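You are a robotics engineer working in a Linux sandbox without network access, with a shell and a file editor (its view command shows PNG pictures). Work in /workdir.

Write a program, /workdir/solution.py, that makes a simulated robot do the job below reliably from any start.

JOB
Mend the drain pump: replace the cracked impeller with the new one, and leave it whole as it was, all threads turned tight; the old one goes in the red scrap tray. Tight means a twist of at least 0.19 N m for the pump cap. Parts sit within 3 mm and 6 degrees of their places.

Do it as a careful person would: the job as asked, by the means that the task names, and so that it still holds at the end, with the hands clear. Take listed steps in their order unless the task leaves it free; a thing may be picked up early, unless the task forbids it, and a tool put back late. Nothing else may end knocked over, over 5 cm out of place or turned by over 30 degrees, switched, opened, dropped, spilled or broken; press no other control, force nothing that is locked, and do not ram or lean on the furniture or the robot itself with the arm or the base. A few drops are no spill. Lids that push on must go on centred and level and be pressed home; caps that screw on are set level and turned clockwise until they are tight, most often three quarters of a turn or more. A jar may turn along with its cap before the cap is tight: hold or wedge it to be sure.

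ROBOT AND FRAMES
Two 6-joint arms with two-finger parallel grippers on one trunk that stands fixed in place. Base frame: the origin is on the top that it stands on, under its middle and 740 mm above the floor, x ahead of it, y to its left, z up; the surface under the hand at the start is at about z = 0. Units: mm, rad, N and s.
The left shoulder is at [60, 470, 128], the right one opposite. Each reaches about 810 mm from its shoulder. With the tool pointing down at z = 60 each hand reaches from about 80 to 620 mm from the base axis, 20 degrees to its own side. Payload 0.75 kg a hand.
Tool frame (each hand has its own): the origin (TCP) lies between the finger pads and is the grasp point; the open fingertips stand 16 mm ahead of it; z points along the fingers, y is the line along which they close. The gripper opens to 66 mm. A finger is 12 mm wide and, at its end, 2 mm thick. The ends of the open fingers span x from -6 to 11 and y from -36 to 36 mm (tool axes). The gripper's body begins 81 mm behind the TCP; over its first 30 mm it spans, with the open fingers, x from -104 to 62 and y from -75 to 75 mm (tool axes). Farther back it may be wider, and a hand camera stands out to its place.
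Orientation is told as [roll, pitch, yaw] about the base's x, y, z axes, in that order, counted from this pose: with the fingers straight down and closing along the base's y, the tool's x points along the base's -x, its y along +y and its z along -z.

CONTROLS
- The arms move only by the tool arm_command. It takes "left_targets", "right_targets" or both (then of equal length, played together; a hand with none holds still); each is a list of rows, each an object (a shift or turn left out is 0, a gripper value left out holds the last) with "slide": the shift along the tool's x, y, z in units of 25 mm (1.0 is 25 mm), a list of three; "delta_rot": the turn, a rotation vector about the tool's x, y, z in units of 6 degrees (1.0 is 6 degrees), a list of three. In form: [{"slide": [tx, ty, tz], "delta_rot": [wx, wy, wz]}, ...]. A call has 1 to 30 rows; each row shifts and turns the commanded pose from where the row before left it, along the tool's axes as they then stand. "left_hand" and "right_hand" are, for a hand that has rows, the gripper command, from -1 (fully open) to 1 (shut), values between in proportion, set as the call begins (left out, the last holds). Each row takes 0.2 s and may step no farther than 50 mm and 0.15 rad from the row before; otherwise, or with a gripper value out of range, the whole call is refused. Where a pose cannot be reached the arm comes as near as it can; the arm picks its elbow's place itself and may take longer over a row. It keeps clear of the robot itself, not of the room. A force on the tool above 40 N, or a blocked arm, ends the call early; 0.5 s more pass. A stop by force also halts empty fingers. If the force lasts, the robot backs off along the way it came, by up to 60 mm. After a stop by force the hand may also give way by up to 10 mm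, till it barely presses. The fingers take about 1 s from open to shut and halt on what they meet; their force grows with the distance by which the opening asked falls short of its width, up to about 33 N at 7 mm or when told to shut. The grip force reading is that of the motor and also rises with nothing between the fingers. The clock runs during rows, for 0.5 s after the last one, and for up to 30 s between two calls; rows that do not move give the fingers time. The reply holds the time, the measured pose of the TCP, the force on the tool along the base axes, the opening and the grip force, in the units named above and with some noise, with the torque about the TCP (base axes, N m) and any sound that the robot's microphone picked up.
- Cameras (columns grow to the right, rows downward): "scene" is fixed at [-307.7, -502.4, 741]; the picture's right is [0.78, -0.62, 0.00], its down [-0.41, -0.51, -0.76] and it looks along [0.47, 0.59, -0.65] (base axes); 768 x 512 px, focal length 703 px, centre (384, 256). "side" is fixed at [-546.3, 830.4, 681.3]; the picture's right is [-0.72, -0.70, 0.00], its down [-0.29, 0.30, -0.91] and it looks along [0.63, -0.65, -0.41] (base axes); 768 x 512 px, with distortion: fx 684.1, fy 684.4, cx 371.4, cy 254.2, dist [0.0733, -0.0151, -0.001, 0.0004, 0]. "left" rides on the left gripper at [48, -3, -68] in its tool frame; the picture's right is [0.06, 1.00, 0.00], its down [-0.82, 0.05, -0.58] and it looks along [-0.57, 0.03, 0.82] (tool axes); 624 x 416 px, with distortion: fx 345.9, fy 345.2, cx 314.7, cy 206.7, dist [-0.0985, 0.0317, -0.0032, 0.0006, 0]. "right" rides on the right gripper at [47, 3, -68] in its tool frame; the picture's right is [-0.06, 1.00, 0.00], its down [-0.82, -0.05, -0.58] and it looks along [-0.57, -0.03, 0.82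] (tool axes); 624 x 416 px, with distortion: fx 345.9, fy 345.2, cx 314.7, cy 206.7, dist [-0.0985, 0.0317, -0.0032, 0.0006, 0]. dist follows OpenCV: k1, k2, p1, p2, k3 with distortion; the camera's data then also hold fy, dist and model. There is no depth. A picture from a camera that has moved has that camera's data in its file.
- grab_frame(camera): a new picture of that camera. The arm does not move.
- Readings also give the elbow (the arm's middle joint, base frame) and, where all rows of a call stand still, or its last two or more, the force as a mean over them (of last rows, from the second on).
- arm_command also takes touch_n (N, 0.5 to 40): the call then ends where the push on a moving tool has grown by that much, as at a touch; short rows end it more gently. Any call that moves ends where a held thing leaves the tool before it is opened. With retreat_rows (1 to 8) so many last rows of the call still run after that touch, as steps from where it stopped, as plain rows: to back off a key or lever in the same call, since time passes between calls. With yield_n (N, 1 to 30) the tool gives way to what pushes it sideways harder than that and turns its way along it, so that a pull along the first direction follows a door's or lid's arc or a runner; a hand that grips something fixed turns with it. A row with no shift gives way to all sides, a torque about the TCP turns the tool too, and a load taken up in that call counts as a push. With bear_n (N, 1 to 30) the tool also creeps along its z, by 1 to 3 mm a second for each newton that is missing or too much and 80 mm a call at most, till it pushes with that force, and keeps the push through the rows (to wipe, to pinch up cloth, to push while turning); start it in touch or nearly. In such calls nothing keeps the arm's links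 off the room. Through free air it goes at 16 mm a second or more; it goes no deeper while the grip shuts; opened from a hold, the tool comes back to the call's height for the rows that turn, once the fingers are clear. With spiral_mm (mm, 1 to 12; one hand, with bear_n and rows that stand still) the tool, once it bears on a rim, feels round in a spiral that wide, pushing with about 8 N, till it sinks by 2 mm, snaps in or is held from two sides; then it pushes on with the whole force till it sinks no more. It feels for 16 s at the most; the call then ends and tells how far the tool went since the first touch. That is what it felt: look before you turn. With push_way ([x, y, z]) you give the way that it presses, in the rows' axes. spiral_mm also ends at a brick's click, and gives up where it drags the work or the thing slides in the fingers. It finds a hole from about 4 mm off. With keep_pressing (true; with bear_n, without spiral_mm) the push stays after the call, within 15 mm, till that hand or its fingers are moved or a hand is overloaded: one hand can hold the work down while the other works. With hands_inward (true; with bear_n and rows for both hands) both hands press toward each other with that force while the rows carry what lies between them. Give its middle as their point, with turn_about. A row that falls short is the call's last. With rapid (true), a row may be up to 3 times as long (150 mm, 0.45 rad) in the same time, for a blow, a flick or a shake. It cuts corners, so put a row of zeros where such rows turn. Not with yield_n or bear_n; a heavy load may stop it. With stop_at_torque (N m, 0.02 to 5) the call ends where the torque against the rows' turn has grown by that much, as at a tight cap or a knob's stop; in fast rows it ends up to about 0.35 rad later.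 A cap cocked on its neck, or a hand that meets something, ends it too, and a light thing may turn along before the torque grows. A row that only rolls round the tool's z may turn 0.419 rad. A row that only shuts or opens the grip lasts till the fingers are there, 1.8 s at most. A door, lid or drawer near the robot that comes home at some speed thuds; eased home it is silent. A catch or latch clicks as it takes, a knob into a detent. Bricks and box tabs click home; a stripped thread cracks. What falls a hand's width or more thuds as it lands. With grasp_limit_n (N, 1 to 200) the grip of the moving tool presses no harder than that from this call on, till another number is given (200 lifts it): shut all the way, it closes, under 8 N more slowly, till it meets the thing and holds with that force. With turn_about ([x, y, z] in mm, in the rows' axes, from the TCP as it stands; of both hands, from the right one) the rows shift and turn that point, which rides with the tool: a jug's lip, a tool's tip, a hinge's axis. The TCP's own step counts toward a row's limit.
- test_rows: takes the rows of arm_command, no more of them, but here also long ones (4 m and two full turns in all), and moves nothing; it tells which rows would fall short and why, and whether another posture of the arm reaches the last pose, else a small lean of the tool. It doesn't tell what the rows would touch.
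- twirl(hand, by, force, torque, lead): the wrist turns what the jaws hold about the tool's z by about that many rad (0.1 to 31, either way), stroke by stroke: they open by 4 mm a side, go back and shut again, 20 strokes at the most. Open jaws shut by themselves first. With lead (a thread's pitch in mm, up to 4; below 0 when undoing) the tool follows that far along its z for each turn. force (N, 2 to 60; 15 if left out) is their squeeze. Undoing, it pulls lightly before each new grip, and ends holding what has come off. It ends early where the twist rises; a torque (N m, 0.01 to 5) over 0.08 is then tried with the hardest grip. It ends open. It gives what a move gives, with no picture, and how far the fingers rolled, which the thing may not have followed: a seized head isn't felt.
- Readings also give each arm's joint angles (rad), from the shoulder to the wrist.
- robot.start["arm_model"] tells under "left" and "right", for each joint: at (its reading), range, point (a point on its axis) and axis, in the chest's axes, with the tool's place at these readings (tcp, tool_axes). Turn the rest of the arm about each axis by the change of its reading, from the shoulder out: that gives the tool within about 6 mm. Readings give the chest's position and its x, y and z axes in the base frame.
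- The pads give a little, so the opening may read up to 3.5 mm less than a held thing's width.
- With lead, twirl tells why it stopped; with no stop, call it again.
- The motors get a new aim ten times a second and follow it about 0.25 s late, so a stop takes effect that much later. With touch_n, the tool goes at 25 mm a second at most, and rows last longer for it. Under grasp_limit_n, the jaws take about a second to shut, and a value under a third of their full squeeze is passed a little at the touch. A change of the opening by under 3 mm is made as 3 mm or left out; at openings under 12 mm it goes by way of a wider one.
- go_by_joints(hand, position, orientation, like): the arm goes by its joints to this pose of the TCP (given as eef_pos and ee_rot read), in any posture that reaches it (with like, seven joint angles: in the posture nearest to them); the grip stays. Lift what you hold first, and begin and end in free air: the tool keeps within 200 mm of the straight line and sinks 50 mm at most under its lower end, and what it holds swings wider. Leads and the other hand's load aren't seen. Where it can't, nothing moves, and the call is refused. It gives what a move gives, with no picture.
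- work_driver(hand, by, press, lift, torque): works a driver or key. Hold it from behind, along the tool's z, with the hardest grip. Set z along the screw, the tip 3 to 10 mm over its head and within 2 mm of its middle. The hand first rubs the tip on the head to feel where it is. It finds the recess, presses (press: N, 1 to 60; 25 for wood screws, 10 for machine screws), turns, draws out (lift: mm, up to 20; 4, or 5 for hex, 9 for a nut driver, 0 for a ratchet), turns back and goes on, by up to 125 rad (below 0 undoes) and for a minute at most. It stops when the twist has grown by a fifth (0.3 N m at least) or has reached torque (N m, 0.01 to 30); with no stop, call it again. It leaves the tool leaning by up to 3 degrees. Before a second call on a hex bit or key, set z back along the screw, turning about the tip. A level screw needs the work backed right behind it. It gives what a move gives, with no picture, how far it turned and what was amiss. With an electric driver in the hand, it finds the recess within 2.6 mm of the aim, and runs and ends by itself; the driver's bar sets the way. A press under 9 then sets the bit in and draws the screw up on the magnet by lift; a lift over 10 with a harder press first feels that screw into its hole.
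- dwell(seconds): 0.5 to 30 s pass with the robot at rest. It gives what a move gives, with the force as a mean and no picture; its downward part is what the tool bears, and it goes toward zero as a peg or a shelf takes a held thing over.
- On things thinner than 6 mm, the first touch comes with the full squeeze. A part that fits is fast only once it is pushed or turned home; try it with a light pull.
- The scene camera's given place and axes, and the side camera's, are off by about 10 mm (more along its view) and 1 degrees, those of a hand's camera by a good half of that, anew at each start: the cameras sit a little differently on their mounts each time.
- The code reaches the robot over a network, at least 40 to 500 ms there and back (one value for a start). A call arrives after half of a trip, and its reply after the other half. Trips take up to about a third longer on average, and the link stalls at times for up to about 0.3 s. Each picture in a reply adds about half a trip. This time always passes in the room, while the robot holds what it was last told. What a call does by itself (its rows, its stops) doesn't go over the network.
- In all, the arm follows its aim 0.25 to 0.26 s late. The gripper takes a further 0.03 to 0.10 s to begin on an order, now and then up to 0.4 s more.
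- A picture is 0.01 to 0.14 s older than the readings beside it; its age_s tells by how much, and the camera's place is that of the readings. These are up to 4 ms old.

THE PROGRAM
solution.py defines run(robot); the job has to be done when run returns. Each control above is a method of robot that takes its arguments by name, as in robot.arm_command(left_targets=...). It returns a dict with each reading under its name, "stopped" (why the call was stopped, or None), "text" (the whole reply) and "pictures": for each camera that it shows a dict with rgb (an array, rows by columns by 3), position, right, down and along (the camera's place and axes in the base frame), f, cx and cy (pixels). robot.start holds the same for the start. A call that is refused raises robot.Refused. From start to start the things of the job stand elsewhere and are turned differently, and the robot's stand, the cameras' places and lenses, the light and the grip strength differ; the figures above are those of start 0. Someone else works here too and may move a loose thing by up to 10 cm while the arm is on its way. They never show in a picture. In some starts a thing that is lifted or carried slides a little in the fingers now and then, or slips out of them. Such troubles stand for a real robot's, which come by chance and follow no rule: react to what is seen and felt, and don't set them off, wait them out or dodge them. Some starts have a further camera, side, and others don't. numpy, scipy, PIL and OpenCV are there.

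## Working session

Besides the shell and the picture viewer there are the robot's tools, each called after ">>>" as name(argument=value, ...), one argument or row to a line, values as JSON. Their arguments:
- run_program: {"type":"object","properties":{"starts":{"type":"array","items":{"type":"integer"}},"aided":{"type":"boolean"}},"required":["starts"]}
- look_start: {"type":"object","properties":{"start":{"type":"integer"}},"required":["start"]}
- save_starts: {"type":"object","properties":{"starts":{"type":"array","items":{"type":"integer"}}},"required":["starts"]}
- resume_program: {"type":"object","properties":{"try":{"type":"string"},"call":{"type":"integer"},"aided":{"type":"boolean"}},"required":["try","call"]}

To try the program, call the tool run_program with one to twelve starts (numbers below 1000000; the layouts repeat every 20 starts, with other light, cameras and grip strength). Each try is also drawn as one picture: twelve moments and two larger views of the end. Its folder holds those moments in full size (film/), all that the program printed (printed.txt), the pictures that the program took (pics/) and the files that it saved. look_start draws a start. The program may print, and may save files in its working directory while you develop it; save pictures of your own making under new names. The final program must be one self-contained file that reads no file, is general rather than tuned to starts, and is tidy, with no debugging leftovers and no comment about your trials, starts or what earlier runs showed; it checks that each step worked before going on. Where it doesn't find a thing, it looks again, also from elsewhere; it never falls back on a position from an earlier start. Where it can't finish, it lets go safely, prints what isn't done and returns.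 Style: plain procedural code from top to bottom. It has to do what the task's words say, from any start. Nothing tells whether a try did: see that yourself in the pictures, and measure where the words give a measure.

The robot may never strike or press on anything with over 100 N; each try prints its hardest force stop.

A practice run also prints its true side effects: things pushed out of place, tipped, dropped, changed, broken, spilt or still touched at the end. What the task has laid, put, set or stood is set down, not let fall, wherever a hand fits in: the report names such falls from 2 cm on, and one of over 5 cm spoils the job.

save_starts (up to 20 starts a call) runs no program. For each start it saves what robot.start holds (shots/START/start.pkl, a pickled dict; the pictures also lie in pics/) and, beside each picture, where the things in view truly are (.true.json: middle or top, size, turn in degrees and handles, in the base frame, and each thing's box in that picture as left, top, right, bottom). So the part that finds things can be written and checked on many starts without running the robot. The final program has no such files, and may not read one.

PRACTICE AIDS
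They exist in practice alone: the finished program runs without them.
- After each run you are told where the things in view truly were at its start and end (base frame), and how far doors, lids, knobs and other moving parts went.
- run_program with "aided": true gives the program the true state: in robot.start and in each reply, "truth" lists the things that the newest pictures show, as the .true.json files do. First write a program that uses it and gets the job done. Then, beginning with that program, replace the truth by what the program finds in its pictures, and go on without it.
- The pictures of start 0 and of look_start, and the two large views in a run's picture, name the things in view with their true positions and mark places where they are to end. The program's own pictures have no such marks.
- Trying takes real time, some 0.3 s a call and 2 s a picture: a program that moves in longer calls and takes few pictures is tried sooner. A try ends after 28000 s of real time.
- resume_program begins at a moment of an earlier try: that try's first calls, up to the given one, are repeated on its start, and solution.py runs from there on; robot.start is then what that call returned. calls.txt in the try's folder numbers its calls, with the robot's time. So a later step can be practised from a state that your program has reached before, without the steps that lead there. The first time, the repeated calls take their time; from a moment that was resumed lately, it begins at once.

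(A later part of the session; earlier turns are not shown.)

```bash
cd /workdir; grep -v -e RAISED runs/019_start8/printed.txt | cut -c1-200 | head -120
```

```text
[0 t=0] > look_around[]
[5 t=6] > get_ready[]
  [7 t=9] calibrate_mount['left'] True [ 51.93  -9.26 -67.94]
  [10 t=14] find_pump['left'] (297.3 -1.6 0.0 | 65.4 tilt 0.0) true(284 -7 0 | -116 tilt 0) off=[ 0.    0.22  0.11 -1.92 -1.55  0.15]
  [20 t=27] calibrate_arm['left'] (297.3 -2.9 0.0 | 65.0 tilt 0.0) true(284 -7 0 | -116 tilt 0) off=[-0.02  0.55 -0.39 -1.89 -1.37 -0.23]
  [24 t=31] find_tray['green tray', 'left'] (296.0 248.0 0.0 | 92.0 tilt 0.0)true(283 242 0 | -88 tilt 0)
  [30 t=36] find_outside['left', 'new impeller'] (253.3 199.4 3.4 | 3.1 tilt 0.0)true(243 195 4 | -88 tilt 0)
[31 t=39] > take_cap_off[]
  [33 t=40] find_room['left', 'cap'] [147.3  167.06   0.  ]
  [36 t=44] find_pump['left'] (297.4 -3.2 0.0 | 65.1 tilt 0.0) true(284 -7 0 | -116 tilt 0) off=[-0.02  0.55 -0.39 -1.9  -1.37 -0.22]
  [36 t=44] find_in_pump['left', 'cap'] (297.3 -3.2 97.9 | -115.6 tilt 0.0)true(284 -7 98 | -116 tilt 0)
  [36 t=44] find_cap['left'] unscrewed 0.0
  [43 t=54] take_hold['left', 'cap', -1.24] tool(296.4 -3.2 131.8 | -116.2 tilt 0.3) F=[1.4, -2.5, -1.1] T=[-0.06, -0.05, 0.05] op=13.3 tcp in part [ 0.41  0.03 33.81] tilt [-0.27 -0.06]
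  [44 t=57] twist['left', 2.48] False tool(296.5 -3.1 132.8 | 25.0 tilt 1.2) F=[1.2, -1.9, 7.2] T=[0.05, -0.13, -0.05] op=13.3
  [50 t=66] weigh_sighting['left']{'still': False} REJECTED
  [52 t=68] find_pump['left'] (297.5 -3.2 0.0 | 65.1 tilt 0.0) true(284 -7 0 | -116 tilt 0) off=[-0.02  0.54 -0.39 -1.9  -1.37 -0.22]
  [52 t=68] find_in_pump['left', 'cap'] (297.7 -3.0 99.3 | 22.9 tilt 0.0)true(284 -7 99 | 22 tilt 0)
  [52 t=68] find_cap['left'] unscrewed 138.6
  [58 t=80] take_hold['left', 'cap', -1.24] tool(297.1 -2.9 135.6 | -157.2 tilt 0.3) F=[6.7, -14.4, 2.2] T=[0.2, 0.05, 0.03] op=13.1 tcp in part [-0.51  0.04 36.27] tilt [-0.27  0.07]
  [59 t=83] twist['left', 2.48] False tool(296.0 -2.9 136.9 | -16.2 tilt 1.6) F=[3.6, -5.9, 11.2] T=[0.4, 0.0, -0.07] op=13.3
  [65 t=92] find_pump['left'] (297.6 -2.7 0.0 | 64.8 tilt 0.0) true(284 -7 0 | -116 tilt 0) off=[-0.02  0.59 -0.39 -1.85 -1.34 -0.25]
  [65 t=92] find_in_pump['left', 'cap'] (297.6 -2.7 99.7 | 163.7 tilt 0.0)true(284 -7 100 | 163 tilt 0)
  [65 t=92] find_cap['left'] unscrewed 279.7
      [68] !! ["stopped in row 7 (left hand): the force on the tool changed by as much as was asked; the commanded pose now lies on the row's line, as far along as 
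  [71 t=104] take_hold['left', 'cap', -1.24] tool(297.3 -3.4 134.3 | 163.6 tilt 0.2) F=[4.2, -11.5, 0.2] T=[0.23, -0.01, -0.01] op=13.1 tcp in part [ 0.08 -0.06 34.61] tilt [-0.16  0.09]
  [72 t=108] twist['left', 2.48] False tool(295.4 -2.1 135.5 | -55.1 tilt 1.4) F=[-5.4, 9.8, 2.3] T=[-0.09, 0.15, -0.06] op=13.3
  [78 t=115] find_pump['left'] (296.7 -2.5 0.0 | 64.6 tilt 0.0) true(284 -7 0 | -116 tilt 0) off=[-0.02  0.64 -0.37 -1.8  -1.32 -0.28]
  [78 t=115] find_in_pump['left', 'cap'] (296.9 -2.6 100.6 | -55.5 tilt 0.0)true(284 -7 102 | -56 tilt 0)
  [78 t=115] find_cap['left'] unscrewed 420.6
      [81] !! ["stopped in row 5 (left hand): the force on the tool changed by as much as was asked; the commanded pose now lies on the row's line, as far along as 
  [85 t=124] take_hold['left', 'cap', -1.24] tool(297.1 -4.6 138.4 | -55.5 tilt 0.5) F=[-0.2, 0.7, 3.1] T=[0.1, 0.1, -0.01] op=13.1 tcp in part [ 1.75  0.09 37.79] tilt [-0.49 -0.14]
  [86 t=127] twist['left', 2.48] False tool(296.0 -1.5 139.4 | 85.7 tilt 0.2) F=[-5.2, 10.1, 8.8] T=[-0.05, -0.16, -0.04] op=13.1
  [91 t=137] find_pump['left'] (296.1 -2.3 0.0 | 64.6 tilt 0.0) true(284 -7 0 | -116 tilt 0) off=[-0.02  0.68 -0.36 -1.75 -1.3  -0.32]
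  [91 t=137] find_in_pump['left', 'cap'] (296.4 -2.3 101.1 | 85.6 tilt 0.0)true(284 -7 103 | 85 tilt 0)
  [91 t=137] find_cap['left'] unscrewed 561.8
      [96] !! ["stopped in row 3 (left hand): the force on the tool changed by as much as was asked; the commanded pose now lies on the row's line, as far along as 
      [97] !! ["stopped in row 2 (left hand): the force on the tool changed by as much as was asked; the commanded pose now lies on the row's line, as far along as 
  [100 t=148] take_hold['left', 'cap', -1.24] tool(295.9 -2.4 137.4 | -94.7 tilt 0.1) F=[2.9, -5.1, 3.8] T=[0.22, 0.0, 0.02] op=13.1 tcp in part [-0.1  -0.03 36.27] tilt [ 0.06 -0.06]
  [101 t=152] twist['left', 2.48] False tool(295.3 -3.7 138.5 | 46.5 tilt 0.9) F=[-4.0, 5.8, 1.7] T=[0.03, -0.18, -0.03] op=13.3
  [106 t=161] find_pump['left'] (295.8 -2.5 0.0 | 64.6 tilt 0.0) true(284 -7 0 | -116 tilt 0) off=[-0.02  0.71 -0.35 -1.7  -1.28 -0.34]
  [106 t=161] find_in_pump['left', 'cap'] (296.1 -2.3 102.0 | -132.3 tilt 0.0)true(284 -7 104 | -134 tilt 0)
  [106 t=161] find_cap['left'] unscrewed 703.9
      [110] !! ["stopped in row 7 (left hand): the force on the tool changed by as much as was asked; the commanded pose now lies on the row's line, as far along as 
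  [113 t=172] take_hold['left', 'cap', -1.24] tool(296.0 -2.4 137.6 | -132.3 tilt 0.2) F=[5.4, -11.3, -0.4] T=[0.15, 0.01, 0.0] op=13.1 tcp in part [ 0.15 -0.1  35.58] tilt [-0.18  0.16]
  [114 t=175] twist['left', 2.48] False tool(295.0 -3.0 138.7 | 8.9 tilt 1.5) F=[4.0, -8.0, 8.6] T=[0.4, -0.13, -0.07] op=13.3
  [120 t=184] find_pump['left'] (295.7 -2.3 0.0 | 64.6 tilt 0.0) true(284 -7 0 | -116 tilt 0) off=[-0.02  0.73 -0.34 -1.66 -1.27 -0.37]
  [120 t=184] find_in_pump['left', 'cap'] (296.1 -2.3 103.0 | 8.6 tilt 0.0)true(284 -7 105 | 8 tilt 0)
  [120 t=184] find_cap['left'] unscrewed 484.8
      [124] !! ["stopped in row 3 (left hand): the force on the tool changed by as much as was asked; the commanded pose now lies on the row's line, as far along as 
      [125] !! ["stopped in row 2 (left hand): the force on the tool changed by as much as was asked; the commanded pose now lies on the row's line, as far along as 
  [129 t=198] take_hold['left', 'cap', -1.24] tool(295.3 -2.9 139.0 | -171.5 tilt 0.1) F=[-0.9, 1.9, -2.6] T=[-0.06, 0.17, -0.01] op=13.1 tcp in part [-0.87  0.03 36.07] tilt [-0.05  0.05]
  [130 t=201] twist['left', 2.48] False tool(295.6 -3.2 139.1 | -30.5 tilt 1.2) F=[1.9, -5.6, 10.3] T=[0.38, 0.01, -0.11] op=13.3
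  [136 t=208] find_pump['left'] (295.0 -2.3 0.0 | 64.6 tilt 0.0) true(284 -7 0 | -116 tilt 0) off=[-0.02  0.75 -0.33 -1.61 -1.26 -0.4 ]
  [136 t=208] find_in_pump['left', 'cap'] (295.5 -2.2 103.4 | 150.4 tilt 0.0)true(284 -7 106 | 149 tilt 0)
  [136 t=208] find_cap['left'] unscrewed 626.5
      [140] !! ["stopped in row 4 (left hand): the force on the tool changed by as much as was asked; the commanded pose now lies on the row's line, as far along as 
      [141] !! ["stopped in row 3 (left hand): the force on the tool changed by as much as was asked; the commanded pose now lies on the row's line, as far along as 
  [144 t=223] take_hold['left', 'cap', -1.24] tool(295.3 -2.8 138.9 | 150.3 tilt 0.1) F=[0.3, -1.4, 4.3] T=[0.19, 0.02, -0.01] op=13.1 tcp in part [-0.15 -0.03 35.45] tilt [-0.02  0.05]
  [145 t=226] twist['left', 2.48] False tool(295.4 -3.7 139.1 | -68.3 tilt 0.7) F=[-4.8, 7.9, 4.1] T=[-0.21, -0.2, -0.02] op=13.3
  [150 t=232] find_pump['left'] (294.8 -2.3 0.0 | 64.5 tilt 0.0) true(284 -7 0 | -116 tilt 0) off=[-0.02  0.78 -0.31 -1.55 -1.24 -0.43]
  [150 t=232] find_in_pump['left', 'cap'] (295.1 -2.2 102.6 | -67.7 tilt 0.0)true(284 -7 106 | -68 tilt 0)
  [150 t=232] find_cap['left'] unscrewed 768.6
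      [154] !! ["stopped in row 4 (left hand): the force on the tool changed by as much as was asked; the commanded pose now lies on the row's line, as far along as 
      [155] !! ["stopped in row 2 (left hand): the force on the tool changed by as much as was asked; the commanded pose now lies on the row's line, as far along as 
  [159 t=243] take_hold['left', 'cap', -1.24] tool(294.9 -2.5 141.6 | -67.4 tilt 0.1) F=[-4.8, 8.7, -0.1] T=[-0.14, -0.15, 0.03] op=13.3 tcp in part [ 0.22 -0.07 38.98] tilt [-0.05  0.1 ]
  [160 t=245] twist['left', 1.51] False tool(294.6 -3.7 141.3 | 18.3 tilt 1.1) F=[0.2, -2.0, 16.9] T=[0.38, 0.25, -0.15] op=13.3
  [165 t=254] find_pump['left'] (294.0 -2.2 0.0 | 64.5 tilt 0.0) true(284 -7 0 | -116 tilt 0) off=[-0.02  0.8  -0.3  -1.5  -1.23 -0.45]
  [165 t=254] find_in_pump['left', 'cap'] (294.7 -1.9 102.3 | 18.3 tilt 0.0)true(284 -7 106 | 17 tilt 0)
  [165 t=254] find_cap['left'] unscrewed 494.6
      [168] !! ["stopped in row 3 (left hand): the force on the tool changed by as much as was asked; the commanded pose now lies on the row's line, as far along as 
  [172 t=265] take_hold['left', 'cap', -1.24] tool(295.1 -2.8 140.0 | -161.6 tilt 0.5) F=[-4.5, 10.3, 0.0] T=[-0.05, -0.1, 0.02] op=13.1 tcp in part [ 0.05  0.35 37.71] tilt [0.1  0.53]
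  [173 t=268] twist['left', 2.48] False tool(294.4 -3.3 139.3 | -20.6 tilt 1.3) F=[-0.9, 1.6, 15.7] T=[0.42, -0.08, -0.14] op=13.3
  [179 t=277] find_pump['left'] (293.8 -2.1 0.0 | 64.5 tilt 0.0) true(284 -7 0 | -116 tilt 0) off=[-0.02  0.82 -0.29 -1.45 -1.22 -0.48]
  [179 t=277] find_in_pump['left', 'cap'] (294.4 -1.7 102.3 | 159.4 tilt 0.0)true(284 -7 106 | 159 tilt 0)
  [179 t=277] find_cap['left'] unscrewed 635.7
      [183] !! ["stopped in row 4 (left hand): the force on the tool changed by as much as was asked; the commanded pose now lies on the row's line, as far along as 
  [187 t=291] take_hold['left', 'cap', -1.24] tool(293.5 -2.2 140.9 | 159.3 tilt 0.2) F=[-3.5, 4.7, 0.6] T=[-0.1, 0.08, -0.04] op=13.3 tcp in part [ 0.65 -0.08 38.56] tilt [0.12 0.11]
  [188 t=294] twist['left', 2.48] False tool(295.3 -3.5 139.8 | -59.5 tilt 1.3) F=[3.1, -6.1, 11.3] T=[0.12, -0.01, -0.13] op=13.3
  [193 t=300] find_pump['left'] (293.8 -2.5 0.0 | 64.6 tilt 0.0) true(284 -7 0 | -116 tilt 0) off=[-0.03  0.82 -0.29 -1.41 -1.21 -0.5 ]
  [193 t=300] find_in_pump['left', 'cap'] (294.6 -1.9 102.4 | -59.0 tilt 0.0)true(284 -7 106 | -61 tilt 0)
  [193 t=300] find_cap['left'] unscrewed 417.2
      [197] !! ["stopped in row 3 (left hand): the force on the tool changed by as much as was asked; the commanded pose now lies on the row's line, as far along as 
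  [205 t=314] take_hold['left', 'cap', -1.24] tool(294.2 -1.9 137.4 | -59.3 tilt 0.2) F=[-1.8, 1.8, 0.4] T=[-0.14, -0.13, -0.01] op=13.3 tcp in part [-0.29 -0.08 34.95] tilt [0.17 0.14]
  [206 t=317] twist['left', 2.48] False tool(294.3 -3.6 137.2 | 81.8 tilt 1.0) F=[3.5, -5.4, 9.2] T=[0.3, 0.12, -0.08] op=13.3
  [211 t=328] find_pump['left'] (293.1 -2.5 0.0 | 64.4 tilt 0.0) true(284 -7 0 | -116 tilt 0) off=[-0.03  0.83 -0.29 -1.34 -1.2  -0.53]
  [211 t=328] find_in_pump['left', 'cap'] (293.7 -2.0 102.4 | 80.3 tilt 0.0)true(284 -7 106 | 80 tilt 0)
  [211 t=328] find_cap['left'] unscrewed 556.6
      [215] !! ["stopped in row 5 (left hand): the force on the tool changed by as much as was asked; the commanded pose now lies on the row's line, as far along as 
  [219 t=338] take_hold['left', 'cap', -1.24] tool(294.2 -1.4 139.3 | -100.2 tilt 0.2) F=[-4.4, 8.2, -0.9] T=[-0.05, -0.11, -0.02] op=13.3 tcp in part [ 0.7   0.05 36.86] tilt [0.15 0.09]
  [220 t=342] twist['left', 2.48] False tool(293.2 -3.9 138.9 | 40.7 tilt 0.9) F=[1.0, -0.8, 8.1] T=[0.32, 0.0, -0.1] op=13.3
  [225 t=350] find_pump['left'] (292.4 -2.4 0.0 | 64.4 tilt 0.0) true(284 -7 0 | -116 tilt 0) off=[-0.03  0.85 -0.28 -1.28 -1.19 -0.55]
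  [225 t=350] find_in_pump['left', 'cap'] (293.1 -1.5 102.6 | -136.5 tilt 0.0)true(284 -7 106 | -140 tilt 0)
  [225 t=350] find_cap['left'] unscrewed 699.9
      [229] !! ["stopped in row 7 (left hand): the force on the tool changed by as much as was asked; the commanded pose now lies on the row's line, as far along as 
      [230] !! ["stopped in row 2 (left hand): the force on the tool changed by as much as was asked; the commanded pose now lies on the row's line, as far along as 
      [231] !! ["stopped in row 2 (left hand): the force on the tool changed by as much as was asked; the commanded pose now lies on the row's line, as far along as 
take cap off: the left hand met something on its way down
[232 t=362] > take_cap_off[]
  [234 t=365] find_room['left', 'cap'] [142.35 167.61   0.  ]
  [237 t=369] find_pump['left'] (292.5 -3.0 0.0 | 64.8 tilt 0.0) true(284 -7 0 | -116 tilt 0) off=[-0.03  0.81 -0.31 -1.26 -1.2  -0.56]
  [237 t=369] find_in_pump['left', 'cap'] (293.3 -2.3 103.0 | -137.9 tilt 0.0)true(284 -7 106 | -140 tilt 0)
  [237 t=369] find_cap['left'] unscrewed 698.1
      [240] !! ["stopped in row 6 (left hand): the force on the tool changed by as much as was asked; the commanded pose now lies on the row's line, as far along as 
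      [241] !! ["stopped in row 3 (left hand): the force on the tool changed by as much as was asked; the commanded pose now lies on the row's line, as far along as 
  [244 t=380] take_hold['left', 'cap', -1.24] tool(294.1 -2.8 139.4 | -138.2 tilt 0.3) F=[6.9, -13.4, 0.7] T=[0.08, 0.1, -0.03] op=13.1 tcp in part [-0.29  0.05 36.41] tilt [ 0.33 -0.07]
  [245 t=383] twist['left', 2.48] False tool(294.2 -3.2 139.0 | 2.8 tilt 1.4) F=[4.1, -7.9, 11.7] T=[0.41, 0.17, -0.08] op=13.3
  [251 t=391] find_pump['left'] (292.0 -2.7 0.0 | 64.3 tilt 0.0) true(284 -7 0 | -116 tilt 0) off=[-0.03  0.83 -0.29 -1.2  -1.19 -0.59]
  [251 t=391] find_in_pump['left', 'cap'] (292.9 -2.0 102.5 | 2.7 tilt 0.0)true(284 -7 106 | 2 tilt 0)
  [251 t=391] find_cap['left'] unscrewed 479.1
  [260 t=405] take_hold['left', 'cap', -1.24] tool(293.7 -3.1 139.8 | -177.6 tilt 0.5) F=[1.0, -2.3, 3.5] T=[0.11, 0.09, -0.02] op=13.1 tcp in part [ 0.73  0.26 37.23] tilt [0.27 0.4 ]
  [261 t=408] twist['left', 2.48] False tool(294.2 -3.6 139.4 | -36.8 tilt 1.5) F=[1.5, -2.8, 15.2] T=[0.31, 0.07, -0.1] op=13.3
  [266 t=415] find_pump['left'] (291.6 -3.1 0.0 | 64.3 tilt 0.0) true(284 -7 0 | -116 tilt 0) off=[-0.03  0.86 -0.27 -1.13 -1.17 -0.61]
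  [266 t=415] find_in_pump['left', 'cap'] (292.3 -2.6 102.0 | 148.9 tilt 0.0)true(284 -7 106 | 149 tilt 0)
  [266 t=415] find_cap['left'] unscrewed 625.4
      [269] !! ["stopped in row 4 (left hand): the force on the tool changed by as much as was asked; the commanded pose now lies on the row's line, as far along as 
  [277 t=432] take_hold['left', 'cap', -1.24] tool(292.4 -2.6 138.8 | 148.9 tilt 0.1) F=[1.2, 0.2, 2.7] T=[0.14, 0.04, -0.02] op=13.1 tcp in part [-0.16 -0.01 36.78] tilt [-0.09  0.01]
  [278 t=435] twist['left', 2.48] False tool(293.6 -4.2 138.7 | -69.8 tilt 1.1) F=[2.3, -5.1, 9.6] T=[0.29, 0.12, -0.11] op=13.3
  [283 t=441] find_pump['left'] (291.0 -3.0 0.0 | 64.4 tilt 0.0) true(284 -7 0 | -116 tilt 0) off=[-0.04  0.86 -0.27 -1.07 -1.17 -0.64]
  [283 t=441] find_in_pump['left', 'cap'] (291.8 -2.2 102.1 | -67.7 tilt 0.0)true(284 -7 106 | -71 tilt 0)
  [283 t=441] find_cap['left'] unscrewed 408.6
```

```bash
cd /workdir/w; cat mk.sh; wc -l p*.py dev.py; cat p0_const.py p1_motion.py
```

```text
#!/bin/bash
# usage: mk.sh [final | dev | extra.py]
cd /workdir/w
cat p0_const.py p1_motion.py p2_vision.py p3_find.py p4_job.py > ../solution.py
if [ "$1" != final ]; then cat dev.py >> ../solution.py; fi
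if [ -f "$1" ]; then cat "$1" >> ../solution.py; fi
python3 -m py_compile ../solution.py && wc -l ../solution.py
   53 p0_const.py
  242 p1_motion.py
  208 p2_vision.py
  319 p3_find.py
  394 p4_job.py
    8 pics.py
   98 dev.py
 1322 total
"""Mends the drain pump: cap off, strainer out, impeller swapped, strainer and cap back on.

Lengths are in mm and angles in rad. Poses are 4 x 4 matrices. The origin of a
thing lies in the middle of its underside.
"""
import cv2
import numpy as np
from scipy.ndimage import gaussian_filter, map_coordinates
from scipy.spatial.transform import Rotation

HANDS = ("left", "right")
MOVING_JOINTS = [0, 1, 3, 4, 5, 6]
JOINT_FRICTION = np.array([0.002, 0.011, 0.003, 0.0015, 0.0025, 0.004])
JOINT_OFFSET_DOUBT = np.radians([0.6, 0.6, 0.6, 2.5, 2.5, 4.0])
FINGERS_DOWN = np.diag([-1.0, 1.0, -1.0])
JAW_SPAN = 66.0
FINGER_EDGES = [((8.75, -0.1, 16.0), (-1.06, -0.1, 16.07), (0, 0, 1), 10),
                ((-1.06, -0.1, 16.07), (-22.1, 5.72, -42.0), (-1, 0, 0), 40),
                ((8.75, 2.03, 16.0), (16.42, 18.41, -22.0), (1, 0, 0), 40)]
REACH = 547.0
WRIST_RANGE = np.radians(161)
TRAVEL_HEIGHT = 165.0

PLATE = (80.0, 65.0)
TRAY = (105.0, 90.0)
TRAY_FLOOR = 4.0
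THREAD_PITCH = 3.0
THREAD_LENGTH = np.radians(895)
STROKE = 2 * WRIST_RANGE - np.pi
TIGHTENING_TORQUE = 0.3

# face: height of the disc; seat: height in the pump; entry: height at which it meets the pump on its way in;
# grip: place of the TCP on the part; jaws: opening on the way to it; period: turn after which it looks the same;
# share: how much of its disc shows its colour at the least.
IMPELLER = {"radius": 24.0, "face": 3.0, "seat": 60.0, "entry": 73.0,
            "grip": (2.0, 0.0, 33.0), "jaws": 26.0, "period": np.pi / 2, "share": 0.4}
PARTS = {
    "cap": {"colour": "black", "radius": 42.0, "face": 15.0, "seat": 98.0, "entry": 108.0,
            "grip": (0.0, 0.0, 36.5), "jaws": 36.0, "period": 2 * np.pi, "share": 0.75},
    "strainer": {"colour": "teal", "radius": 35.0, "face": 2.0, "seat": 88.0, "entry": 108.0,
                 "grip": (2.0, 0.0, 23.5), "jaws": 30.0, "period": np.pi / 6, "share": 0.3},
    "cracked impeller": {"colour": "brown", **IMPELLER},
    "new impeller": {"colour": "white", **IMPELLER},
}

STATE = {}
ARMS = {}
WOOD = {}
PLACES = {}


class Trouble(Exception):
    """A step did not work out."""


# ---------------------------------------------------------------- geometry

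def frame(rotation=np.eye(3), position=(0, 0, 0)):
    result = np.eye(4)
    result[:3, :3] = rotation
    result[:3, 3] = position
    return result


def turn(vector):
    return cv2.Rodrigues(np.asarray(vector, float))[0]


def turn_vector(rotation):
    return Rotation.from_matrix(rotation).as_rotvec()


def level(position, yaw=0.0):
    return frame(turn([0, 0, yaw]), position)


def upright_tool(position, yaw):
    return frame(turn([0, 0, yaw]) @ FINGERS_DOWN, position)


def yaw_of(pose):
    return np.arctan2(-pose[0, 1], pose[1, 1])


def carry_over(pose, points):
    return np.asarray(points, float) @ pose[:3, :3].T + pose[:3, 3]


def seen_from(origin, pose):
    return np.linalg.solve(origin, pose)


def gap_between(start, end):
    """Shift and turn, in base axes, that lead from one pose to another."""
    return np.r_[end[:3, 3] - start[:3, 3], turn_vector(end[:3, :3] @ start[:3, :3].T)]


def own_gap(start, end):
    """Shift and turn, in the first pose's own axes, that lead from one pose to another."""
    return gap_between(np.eye(4), seen_from(start, end))


def nudged(pose, change):
    return pose @ frame(turn(change[3:]), change[:3])


def raised(pose, height):
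    return frame(pose[:3, :3], pose[:3, 3] + [0, 0, height])


def heading(yaw):
    return np.array([np.cos(yaw), np.sin(yaw), 0.0])


def wrapped(angle, period=2 * np.pi):
    return (angle + period / 2) % period - period / 2


def nearest_rotation(matrix):
    u, _, v = np.linalg.svd(matrix)
    return u @ v


# ---------------------------------------------------------------- arms

def set_up_arm(hand, start):
    model = start["arm_model"][hand]
    chest = frame(nearest_rotation(np.array(start["chest axes"]).T), start["chest position"])
    axes = np.array(model["axis"])[MOVING_JOINTS] @ chest[:3, :3].T
    ARMS[hand] = {
        "at": np.array(model["at"])[MOVING_JOINTS],
        "points": carry_over(chest, np.array(model["point"])[MOVING_JOINTS]),
        "axes": axes / np.linalg.norm(axes, axis=1)[:, None],
        "tool": chest @ frame(nearest_rotation(np.array(model["tool_axes"]).T), model["tcp"]),
        "mount": seen_from(read_pose(hand), given_pose(start["pictures"][hand])),
        "offset": np.zeros(6),
        "way": np.zeros(6),
        "holds": None,
    }


def kinematics(hand, joints):
    """Tool pose and its Jacobian for these joint angles."""
    arm = ARMS[hand]
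    chain, axes, points = np.eye(4), [], []
    for axis, point, angle in zip(arm["axes"], arm["points"], joints - arm["at"]):
        axes.append(chain[:3, :3] @ axis)
        points.append(carry_over(chain, point))
        rotation = turn(axis * angle)
        chain = chain @ frame(rotation, point - rotation @ point)
    pose = chain @ arm["tool"]
    return pose, np.vstack([np.cross(axes, pose[:3, 3] - np.array(points)).T, np.transpose(axes)])


def joints_for(hand, pose, near):
    """Joint angles next to `near` that give this pose, or None."""
    joints = np.array(near, float)
    for _ in range(40):
        reached, jacobian = kinematics(hand, joints)
        step = np.linalg.solve(jacobian, gap_between(reached, pose))
        size = np.abs(step).max()
        joints += step * min(1.0, 0.4 / max(size, 1e-9))
        if size < 1e-5:
            return joints
    return None


def read_pose(hand):
    reading = STATE["reading"]
    rotation = Rotation.from_euler("xyz", reading[hand + "_ee_rot"]).as_matrix()
    return frame(rotation @ FINGERS_DOWN, reading[hand + "_eef_pos"])


def motor_angles(hand):
    """Joint angles of the motors, resolved as finely as the pose reading allows."""
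    coarse = np.array(STATE["reading"][hand + "_joint angles"])[MOVING_JOINTS]
    fine = joints_for(hand, read_pose(hand), coarse)
    return coarse if fine is None else fine


def tool_pose(hand):
    """Where the tool truly is, by the readings and the calibrated joint offsets."""
    return kinematics(hand, motor_angles(hand) + ARMS[hand]["offset"])[0]


def shoulder(hand):
    return ARMS[hand]["points"][1] * [1, 1, 0]


def distance(hand, points):
    return np.linalg.norm(points[..., :2] - shoulder(hand)[:2], axis=-1)


def azimuth(hand, point):
    x, y = point[:2] - shoulder(hand)[:2]
    return np.arctan2(y, x)


def handy_yaw(hand, point, yaw, period=2 * np.pi, lean=0.0):
    """Of the yaws that differ by whole periods, the one nearest to the arm's direction plus `lean`."""
    middle = azimuth(hand, point) + lean
    return middle + wrapped(yaw - middle, period)


def line_to(hand, goal, step):
    """Motor angles along the straight line from the tool to the goal, rolling the way that the wrist allows."""
    offset = ARMS[hand]["offset"]
    path = [motor_angles(hand) + offset]
    start = kinematics(hand, path[0])[0]
    roll = handy_yaw(hand, goal[:3, 3], yaw_of(goal)) - handy_yaw(hand, start[:3, 3], yaw_of(start))
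    tilt = turn_vector(start[:3, :3].T @ turn([0, 0, -roll]) @ goal[:3, :3])
    shift = goal[:3, 3] - start[:3, 3]
    count = int(max(np.linalg.norm(shift) / step, (abs(roll) + np.linalg.norm(tilt)) / 0.11)) + 1
    for share in np.arange(1, count + 1) / count:
        rotation = turn([0, 0, roll * share]) @ start[:3, :3] @ turn(tilt * share)
        path.append(joints_for(hand, frame(rotation, start[:3, 3] + shift * share), path[-1]))
        if path[-1] is None:
            raise Trouble("a pose is out of the %s arm's reach" % hand)
    return np.array(path) - offset


def play(hand, rows, **options):
    """Plays rows and tells why they were stopped, if they were."""
    for first in range(0, len(rows), 30):
        STATE["reading"] = STATE["robot"].arm_command(**{hand + "_targets": rows[first:first + 30]}, **options)
        if STATE["reading"]["stopped"]:
            ARMS[hand]["way"] = np.zeros(6)
            break
    return STATE["reading"]["stopped"]


def follow(hand, path, **options):
    """Runs along motor angles, leading each joint by its friction in the way that it turns."""
    arm = ARMS[hand]
    passed, rows = path[0], []
    aim = kinematics(hand, passed + arm["way"] * JOINT_FRICTION)[0]
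    for joints in path[1:]:
        turning = np.abs(joints - passed) > 0.2 * JOINT_FRICTION
        arm["way"] = np.where(turning, np.sign(joints - passed), arm["way"])
        passed = np.where(turning, joints, passed)
        before, aim = aim, kinematics(hand, joints + arm["way"] * JOINT_FRICTION)[0]
        step = own_gap(before, aim)
        rows.append({"slide": (step[:3] / 25).tolist(), "delta_rot": (step[3:] / np.radians(6)).tolist()})
    return play(hand, rows + [{}], **options)


def move(hand, goal, step=25.0, within=None):
    """Straight move of the tool; with `within`, corrected till the tool is that near sideways."""
    aim = goal
    for _ in range(7):
        stopped = follow(hand, line_to(hand, aim, step))
        if stopped:
            raise Trouble("the %s arm was stopped: %s" % (hand, stopped))
        gap = own_gap(tool_pose(hand), goal)
        if within is None or np.linalg.norm(gap * [1, 1, 0.3, 35, 35, 20]) < within:
            return
        aim = nudged(tool_pose(hand), 0.8 * gap)
    if np.linalg.norm(gap[:3]) > 6 + within:
        raise Trouble("the %s arm does not get to its goal" % hand)


def travel(hand, goal, within=None):
    """Moves to a goal by way of a height that clears the pump."""
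    here = tool_pose(hand)
    if np.linalg.norm(goal[:2, 3] - here[:2, 3]) > 40:
        if here[2, 3] < TRAVEL_HEIGHT - 8:
            move(hand, raised(here, TRAVEL_HEIGHT - here[2, 3]))
        if goal[2, 3] < TRAVEL_HEIGHT - 8:
            move(hand, raised(goal, TRAVEL_HEIGHT - goal[2, 3]), step=30)
    move(hand, goal, step=30, within=within)


def park(hand):
    """Draws the hand back to its own side."""
    way = 0.1 * azimuth(hand, np.array([300.0, 0.0]))
    travel(hand, upright_tool(shoulder(hand) + 230 * heading(way) + [0, 0, 250], 5 * way))


def opening(hand):
    return STATE["reading"][hand + "_opening"]


def upward_force(hand):
    return STATE["reading"][hand + "_wrist_force"][2]


def set_jaws(hand, width):
    play(hand, [{}], **{hand + "_hand": 1 - 2 * width / JAW_SPAN})


def press(hand, force, rows=8, **options):
    """Lets the tool creep down till it bears on something with this force."""
    stopped = play(hand, [{}] * rows, bear_n=force, **options)
    if stopped and "spiral_mm" not in options:
        raise Trouble("the %s arm was stopped: %s" % (hand, stopped))
```

```bash
cd /workdir/w; cat p2_vision.py
```

```text
# ---------------------------------------------------------------- pictures

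def lens(picture):
    matrix = np.array([[picture["f"], 0, picture["cx"]],
                       [0, picture.get("fy", picture["f"]), picture["cy"]], [0, 0, 1]], float)
    return matrix, np.array(picture.get("dist", np.zeros(5)), float)


def given_pose(picture):
    axes = np.transpose([picture["right"], picture["down"], picture["along"]])
    return frame(nearest_rotation(axes), picture["position"])


def project(view, points):
    """Pixels of points given in the camera's frame; those out of its field land far outside."""
    matrix, (k1, k2, p1, p2, k3) = view["lens"]
    x, y = np.clip(points[..., :2] / np.maximum(points[..., 2:], 1e-3), -1.5, 1.5).T
    r2 = x * x + y * y
    bend = 1 + r2 * (k1 + r2 * (k2 + r2 * k3))
    bent = np.array([x * bend + 2 * p1 * x * y + p2 * (r2 + 2 * x * x),
                     y * bend + p1 * (r2 + 2 * y * y) + 2 * p2 * x * y]).T
    return bent * np.diag(matrix)[:2] + matrix[:2, 2] - 0.5


def sample(layer, pixels):
    return map_coordinates(layer, [pixels[..., 1], pixels[..., 0]], order=1, mode="nearest")


def in_picture(view, pixels):
    height, width = view["light"].shape
    return np.all((pixels > 2) & (pixels < [width - 3, height - 3]), axis=-1)


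def colour_layers(camera, rgb):
    """Contrast layers and colour masks, with colours and brightness taken relative to the wooden top."""
    rgb = gaussian_filter(rgb.astype(np.float32), (0.6, 0.6, 0)) + 1
    red, green, blue = np.log(rgb[::4, ::4].reshape(-1, 3)).T
    wooden = (green > 4.4) & (red - blue > 0.2) & (green - blue > 0.12) & (abs(red - green - 0.15) < 0.25)
    if wooden.mean() > 0.12 or camera not in WOOD:
        WOOD[camera] = np.exp(np.median(np.array([red, green, blue])[:, wooden], axis=1))
    red, green, blue = np.moveaxis(rgb / WOOD[camera] * [1.0, 0.87, 0.68], 2, 0).astype(np.float32)
    light = (red + green + blue) / 2.55
    g, b = (green - red) / (0.85 * light + 0.03), (blue - red) / (0.85 * light + 0.03)
    masks = {"wood": (abs(b + 0.37) < 0.16) & (abs(g + 0.15) < 0.12) & (light > 0.4),
             "navy": (b > 0.17) & (g > 0.07) & (g < 0.68 * b),
             "teal": (b > 0.25) & (g > 0.7 * b),
             "green": (g > 0.15) & (b < 0.2) & (g > b + 0.1),
             "red": g < -0.5,
             "brown": (b < -0.46) & (abs(g + 0.32) < 0.11) & (light < 0.8),
             "white": (abs(g) < 0.12) & (abs(b) < 0.21) & (light > 0.5),
             "black": (abs(g) < 0.16) & (b < 0.25) & (light < 0.48)}
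    view = {name: mask.astype(np.float32) for name, mask in masks.items()}
    shade = np.sqrt(light + 0.1)
    view.update(light=light, dark=-light, cool=(blue - red) / shade, warm=(red - blue) / shade,
                pale=-(np.abs(blue - red) + np.abs(green - red)) / shade / 1.4)
    return view


def view_of(camera, picture):
    view = colour_layers(camera, picture["rgb"])
    view.update(lens=lens(picture), pose=given_pose(picture), clear=np.ones_like(view["light"]))
    if camera in HANDS:
        view["pose"] = tool_pose(camera) @ ARMS[camera]["mount"]
        view["clear"] = clear_of_fingers(view, ARMS[camera]["mount"], opening(camera))
    return view


def look(camera):
    return view_of(camera, STATE["robot"].grab_frame(camera=camera)["pictures"][camera])


def layer_at(view, layer, points):
    """A layer's values at points of the room, and which of these are in view."""
    pixels = project(view, carry_over(np.linalg.inv(view["pose"]), points))
    shown = in_picture(view, pixels) & (sample(view["clear"], pixels) > 0.5)
    return sample(view[layer], pixels) * shown, shown


# ---------------------------------------------------------------- outlines

def ring(radius, low, high, layer, count=60, outward=1):
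    """Outline of a disc between two heights; `layer` falls off across it, outward or inward."""
    angles = np.arange(count) * 2 * np.pi / count
    normals = np.c_[np.cos(angles), np.sin(angles), np.zeros(count)]
    return {"points": radius * normals + [0, 0, high], "normals": outward * normals, "depth": high - low,
            "tangents": np.cross([0, 0, 1], normals), "layer": layer}


def border(x_range, y_range, low, high, layer, spacing=5.0, corner=4.0):
    """Outline of a slab between two heights, without its corners."""
    points, normals = [], []
    for x in np.arange(x_range[0] + corner, x_range[1] - corner + 0.1, spacing):
        points += [(x, y_range[0], high), (x, y_range[1], high)]
        normals += [(0, -1, 0), (0, 1, 0)]
    for y in np.arange(y_range[0] + corner, y_range[1] - corner + 0.1, spacing):
        points += [(x_range[0], y, high), (x_range[1], y, high)]
        normals += [(-1, 0, 0), (1, 0, 0)]
    return {"points": np.array(points, float), "normals": np.array(normals, float), "depth": high - low,
            "tangents": np.cross([0, 0, 1], normals), "layer": layer}


def behind_cylinder(eye, points, radius, low, high):
    """Which points an upright cylinder about the origin hides from the eye."""
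    way = eye - points
    rise = np.where(np.abs(way[:, 2]) < 1e-6, 1e-6, way[:, 2])
    first, last = np.sort(np.clip((np.array([[low], [high]]) - points[:, 2]) / rise, 0, 1), axis=0)
    nearest = -np.sum(points[:, :2] * way[:, :2], axis=1) / np.sum(way[:, :2] ** 2, axis=1)
    spot = points[:, :2] + np.clip(nearest, first, last)[:, None] * way[:, :2]
    return (last > first + 1e-3) & (np.linalg.norm(spot, axis=1) < radius)


def trace(view, pose, outline, bodies, reach):
    """Looks for an outline within `reach` pixels of where a pose in the camera's frame puts it."""
    eye = np.linalg.inv(pose)[:3, 3]
    points = outline["points"].copy()
    points[np.sum((eye - points) * outline["normals"], axis=1) > 0, 2] -= outline["depth"]
    pixels = project(view, carry_over(pose, points))
    along = project(view, carry_over(pose, points + 0.1 * outline["tangents"])) - pixels
    across = along[:, ::-1] * [1, -1] / (np.linalg.norm(along, axis=1)[:, None] + 1e-9)
    outside = project(view, carry_over(pose, points + 0.1 * outline["normals"])) - pixels
    across *= np.sign(np.sum(outside * across, axis=1))[:, None]
    shown = in_picture(view, pixels) & (sample(view["clear"], pixels) > 0.5)
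    for body in bodies:
        shown &= ~behind_cylinder(eye, points, *body)
    points, pixels, across = points[shown], pixels[shown], across[shown]

    steps = np.arange(-reach - 1.5, reach + 1.6, 0.25)
    line = pixels[:, None] + steps[None, :, None] * across[:, None]
    aside = 1.2 * across[:, None, ::-1] * [1, -1]
    profile = sum(sample(view[outline["layer"]], line + k * aside) for k in (-1, 0, 1)) / 3
    drop = profile[:, :-12] - profile[:, 12:]
    best = np.argmax(drop * (1 - 0.3 * (steps[6:-6] / reach) ** 2), axis=1)
    window = np.take_along_axis(profile, best[:, None] + np.arange(13), axis=1)
    height = window[:, 0] - window[:, -1]
    inside = (window - window[:, -1:]).sum(axis=1) / np.maximum(height, 1e-6)
    offset = steps[best] + 0.25 * (inside - 0.5)
    found = (height > 0.08) & (np.abs(offset) < reach)
    edge = pixels + offset[:, None] * across
    return points[found], edge[found], across[found], len(points)


def fit_shape(view, guess, shape, doubt, reaches=(8, 4, 2.5, 2)):
    """Fits a shape's outlines to a picture, from a guess in the camera's frame that is off by about `doubt`.

    Gives the pose, what the picture alone tells of it (an information matrix in the
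    shape's axes) and, for each outline, how many points were matched and how many are in view.
    """
    change, prior = np.zeros(6), np.diag(1 / np.square(doubt))
    for reach in reaches:
        traces = [trace(view, nudged(guess, change), o, shape["bodies"], reach) for o in shape["outlines"]]
        points, edges, across = (np.concatenate([t[k] for t in traces]) for k in range(3))

        def misses(at):
            return np.sum((project(view, carry_over(nudged(guess, at), points)) - edges) * across, axis=1)

        for _ in range(5):
            miss = misses(change)
            slope = np.transpose([misses(change + 1e-4 * e) - miss for e in np.eye(6)]) / 1e-4
            scale = max(0.35, reach / 5)
            weighted = slope.T / (1 + (miss / scale) ** 2) / (4 * scale) ** 2
            change -= np.linalg.solve(weighted @ slope + prior, weighted @ miss + prior @ change)
    close = np.split(np.abs(misses(change)) < 0.9, np.cumsum([len(t[0]) for t in traces])[:-1])
    counts = np.array([(c.sum(), t[3]) for c, t in zip(close, traces)])
    return nudged(guess, change), weighted @ slope, counts


# ---------------------------------------------------------------- hand cameras

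def finger_shape(opening):
    """The straight edges of both fingers, in the tool's frame."""
    points, normals, tangents = [], [], []
    for side in (-1, 1):
        for start, end, normal, count in FINGER_EDGES:
            start, end = (np.add(p, [0, opening / 2, 0]) * [1, side, 1] for p in (start, end))
            points.append(np.linspace(start, end, count + 2)[1:-1])
            normals.append(np.tile(normal, (count, 1)))
            tangents.append(np.tile((end - start) / np.linalg.norm(end - start), (count, 1)))
    outline = {"points": np.vstack(points), "normals": np.vstack(normals), "tangents": np.vstack(tangents),
               "depth": 0, "layer": "dark"}
    return {"outlines": [outline], "bodies": []}


def clear_of_fingers(view, mount, opening):
    """A mask of the pixels that the fingers leave free."""
    covered = np.zeros(view["light"].shape, np.uint8)
    tip, inner, outer = ([np.add(p, [0, opening / 2, 0]) for p in edge[:2]] for edge in FINGER_EDGES)
    for side in (-1, 1):
        rim = np.vstack([np.linspace(outer[1], outer[0], 8), np.linspace(*tip, 2), np.linspace(*inner, 8)])
        pixels = project(view, carry_over(np.linalg.inv(mount), rim * [1, side, 1]))
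        first = pixels[0] + 30 * (pixels[0] - pixels[1])
        last = pixels[-1] + 30 * (pixels[-1] - pixels[-2])
        corner = [first[0], last[1]]
        cv2.fillPoly(covered, [np.vstack([first, pixels, last, corner]).astype(np.int32)], 1)
    return 1 - cv2.dilate(covered, np.ones((9, 9), np.uint8)).astype(np.float32)


def calibrate_mount(hand):
    """Finds the camera's true place on the hand from the open fingers in its picture."""
    view = look(hand)
    view["clear"][:] = 1
    fingers, _, counts = fit_shape(view, np.linalg.inv(ARMS[hand]["mount"]), finger_shape(opening(hand)),
                                   [6, 6, 6, 0.008, 0.008, 0.008], (45, 30, 15, 8, 4, 2, 2))
    if counts[0, 0] < 0.85 * counts[0, 1]:
        return False
    ARMS[hand]["mount"] = np.linalg.inv(fingers)
    return True
```

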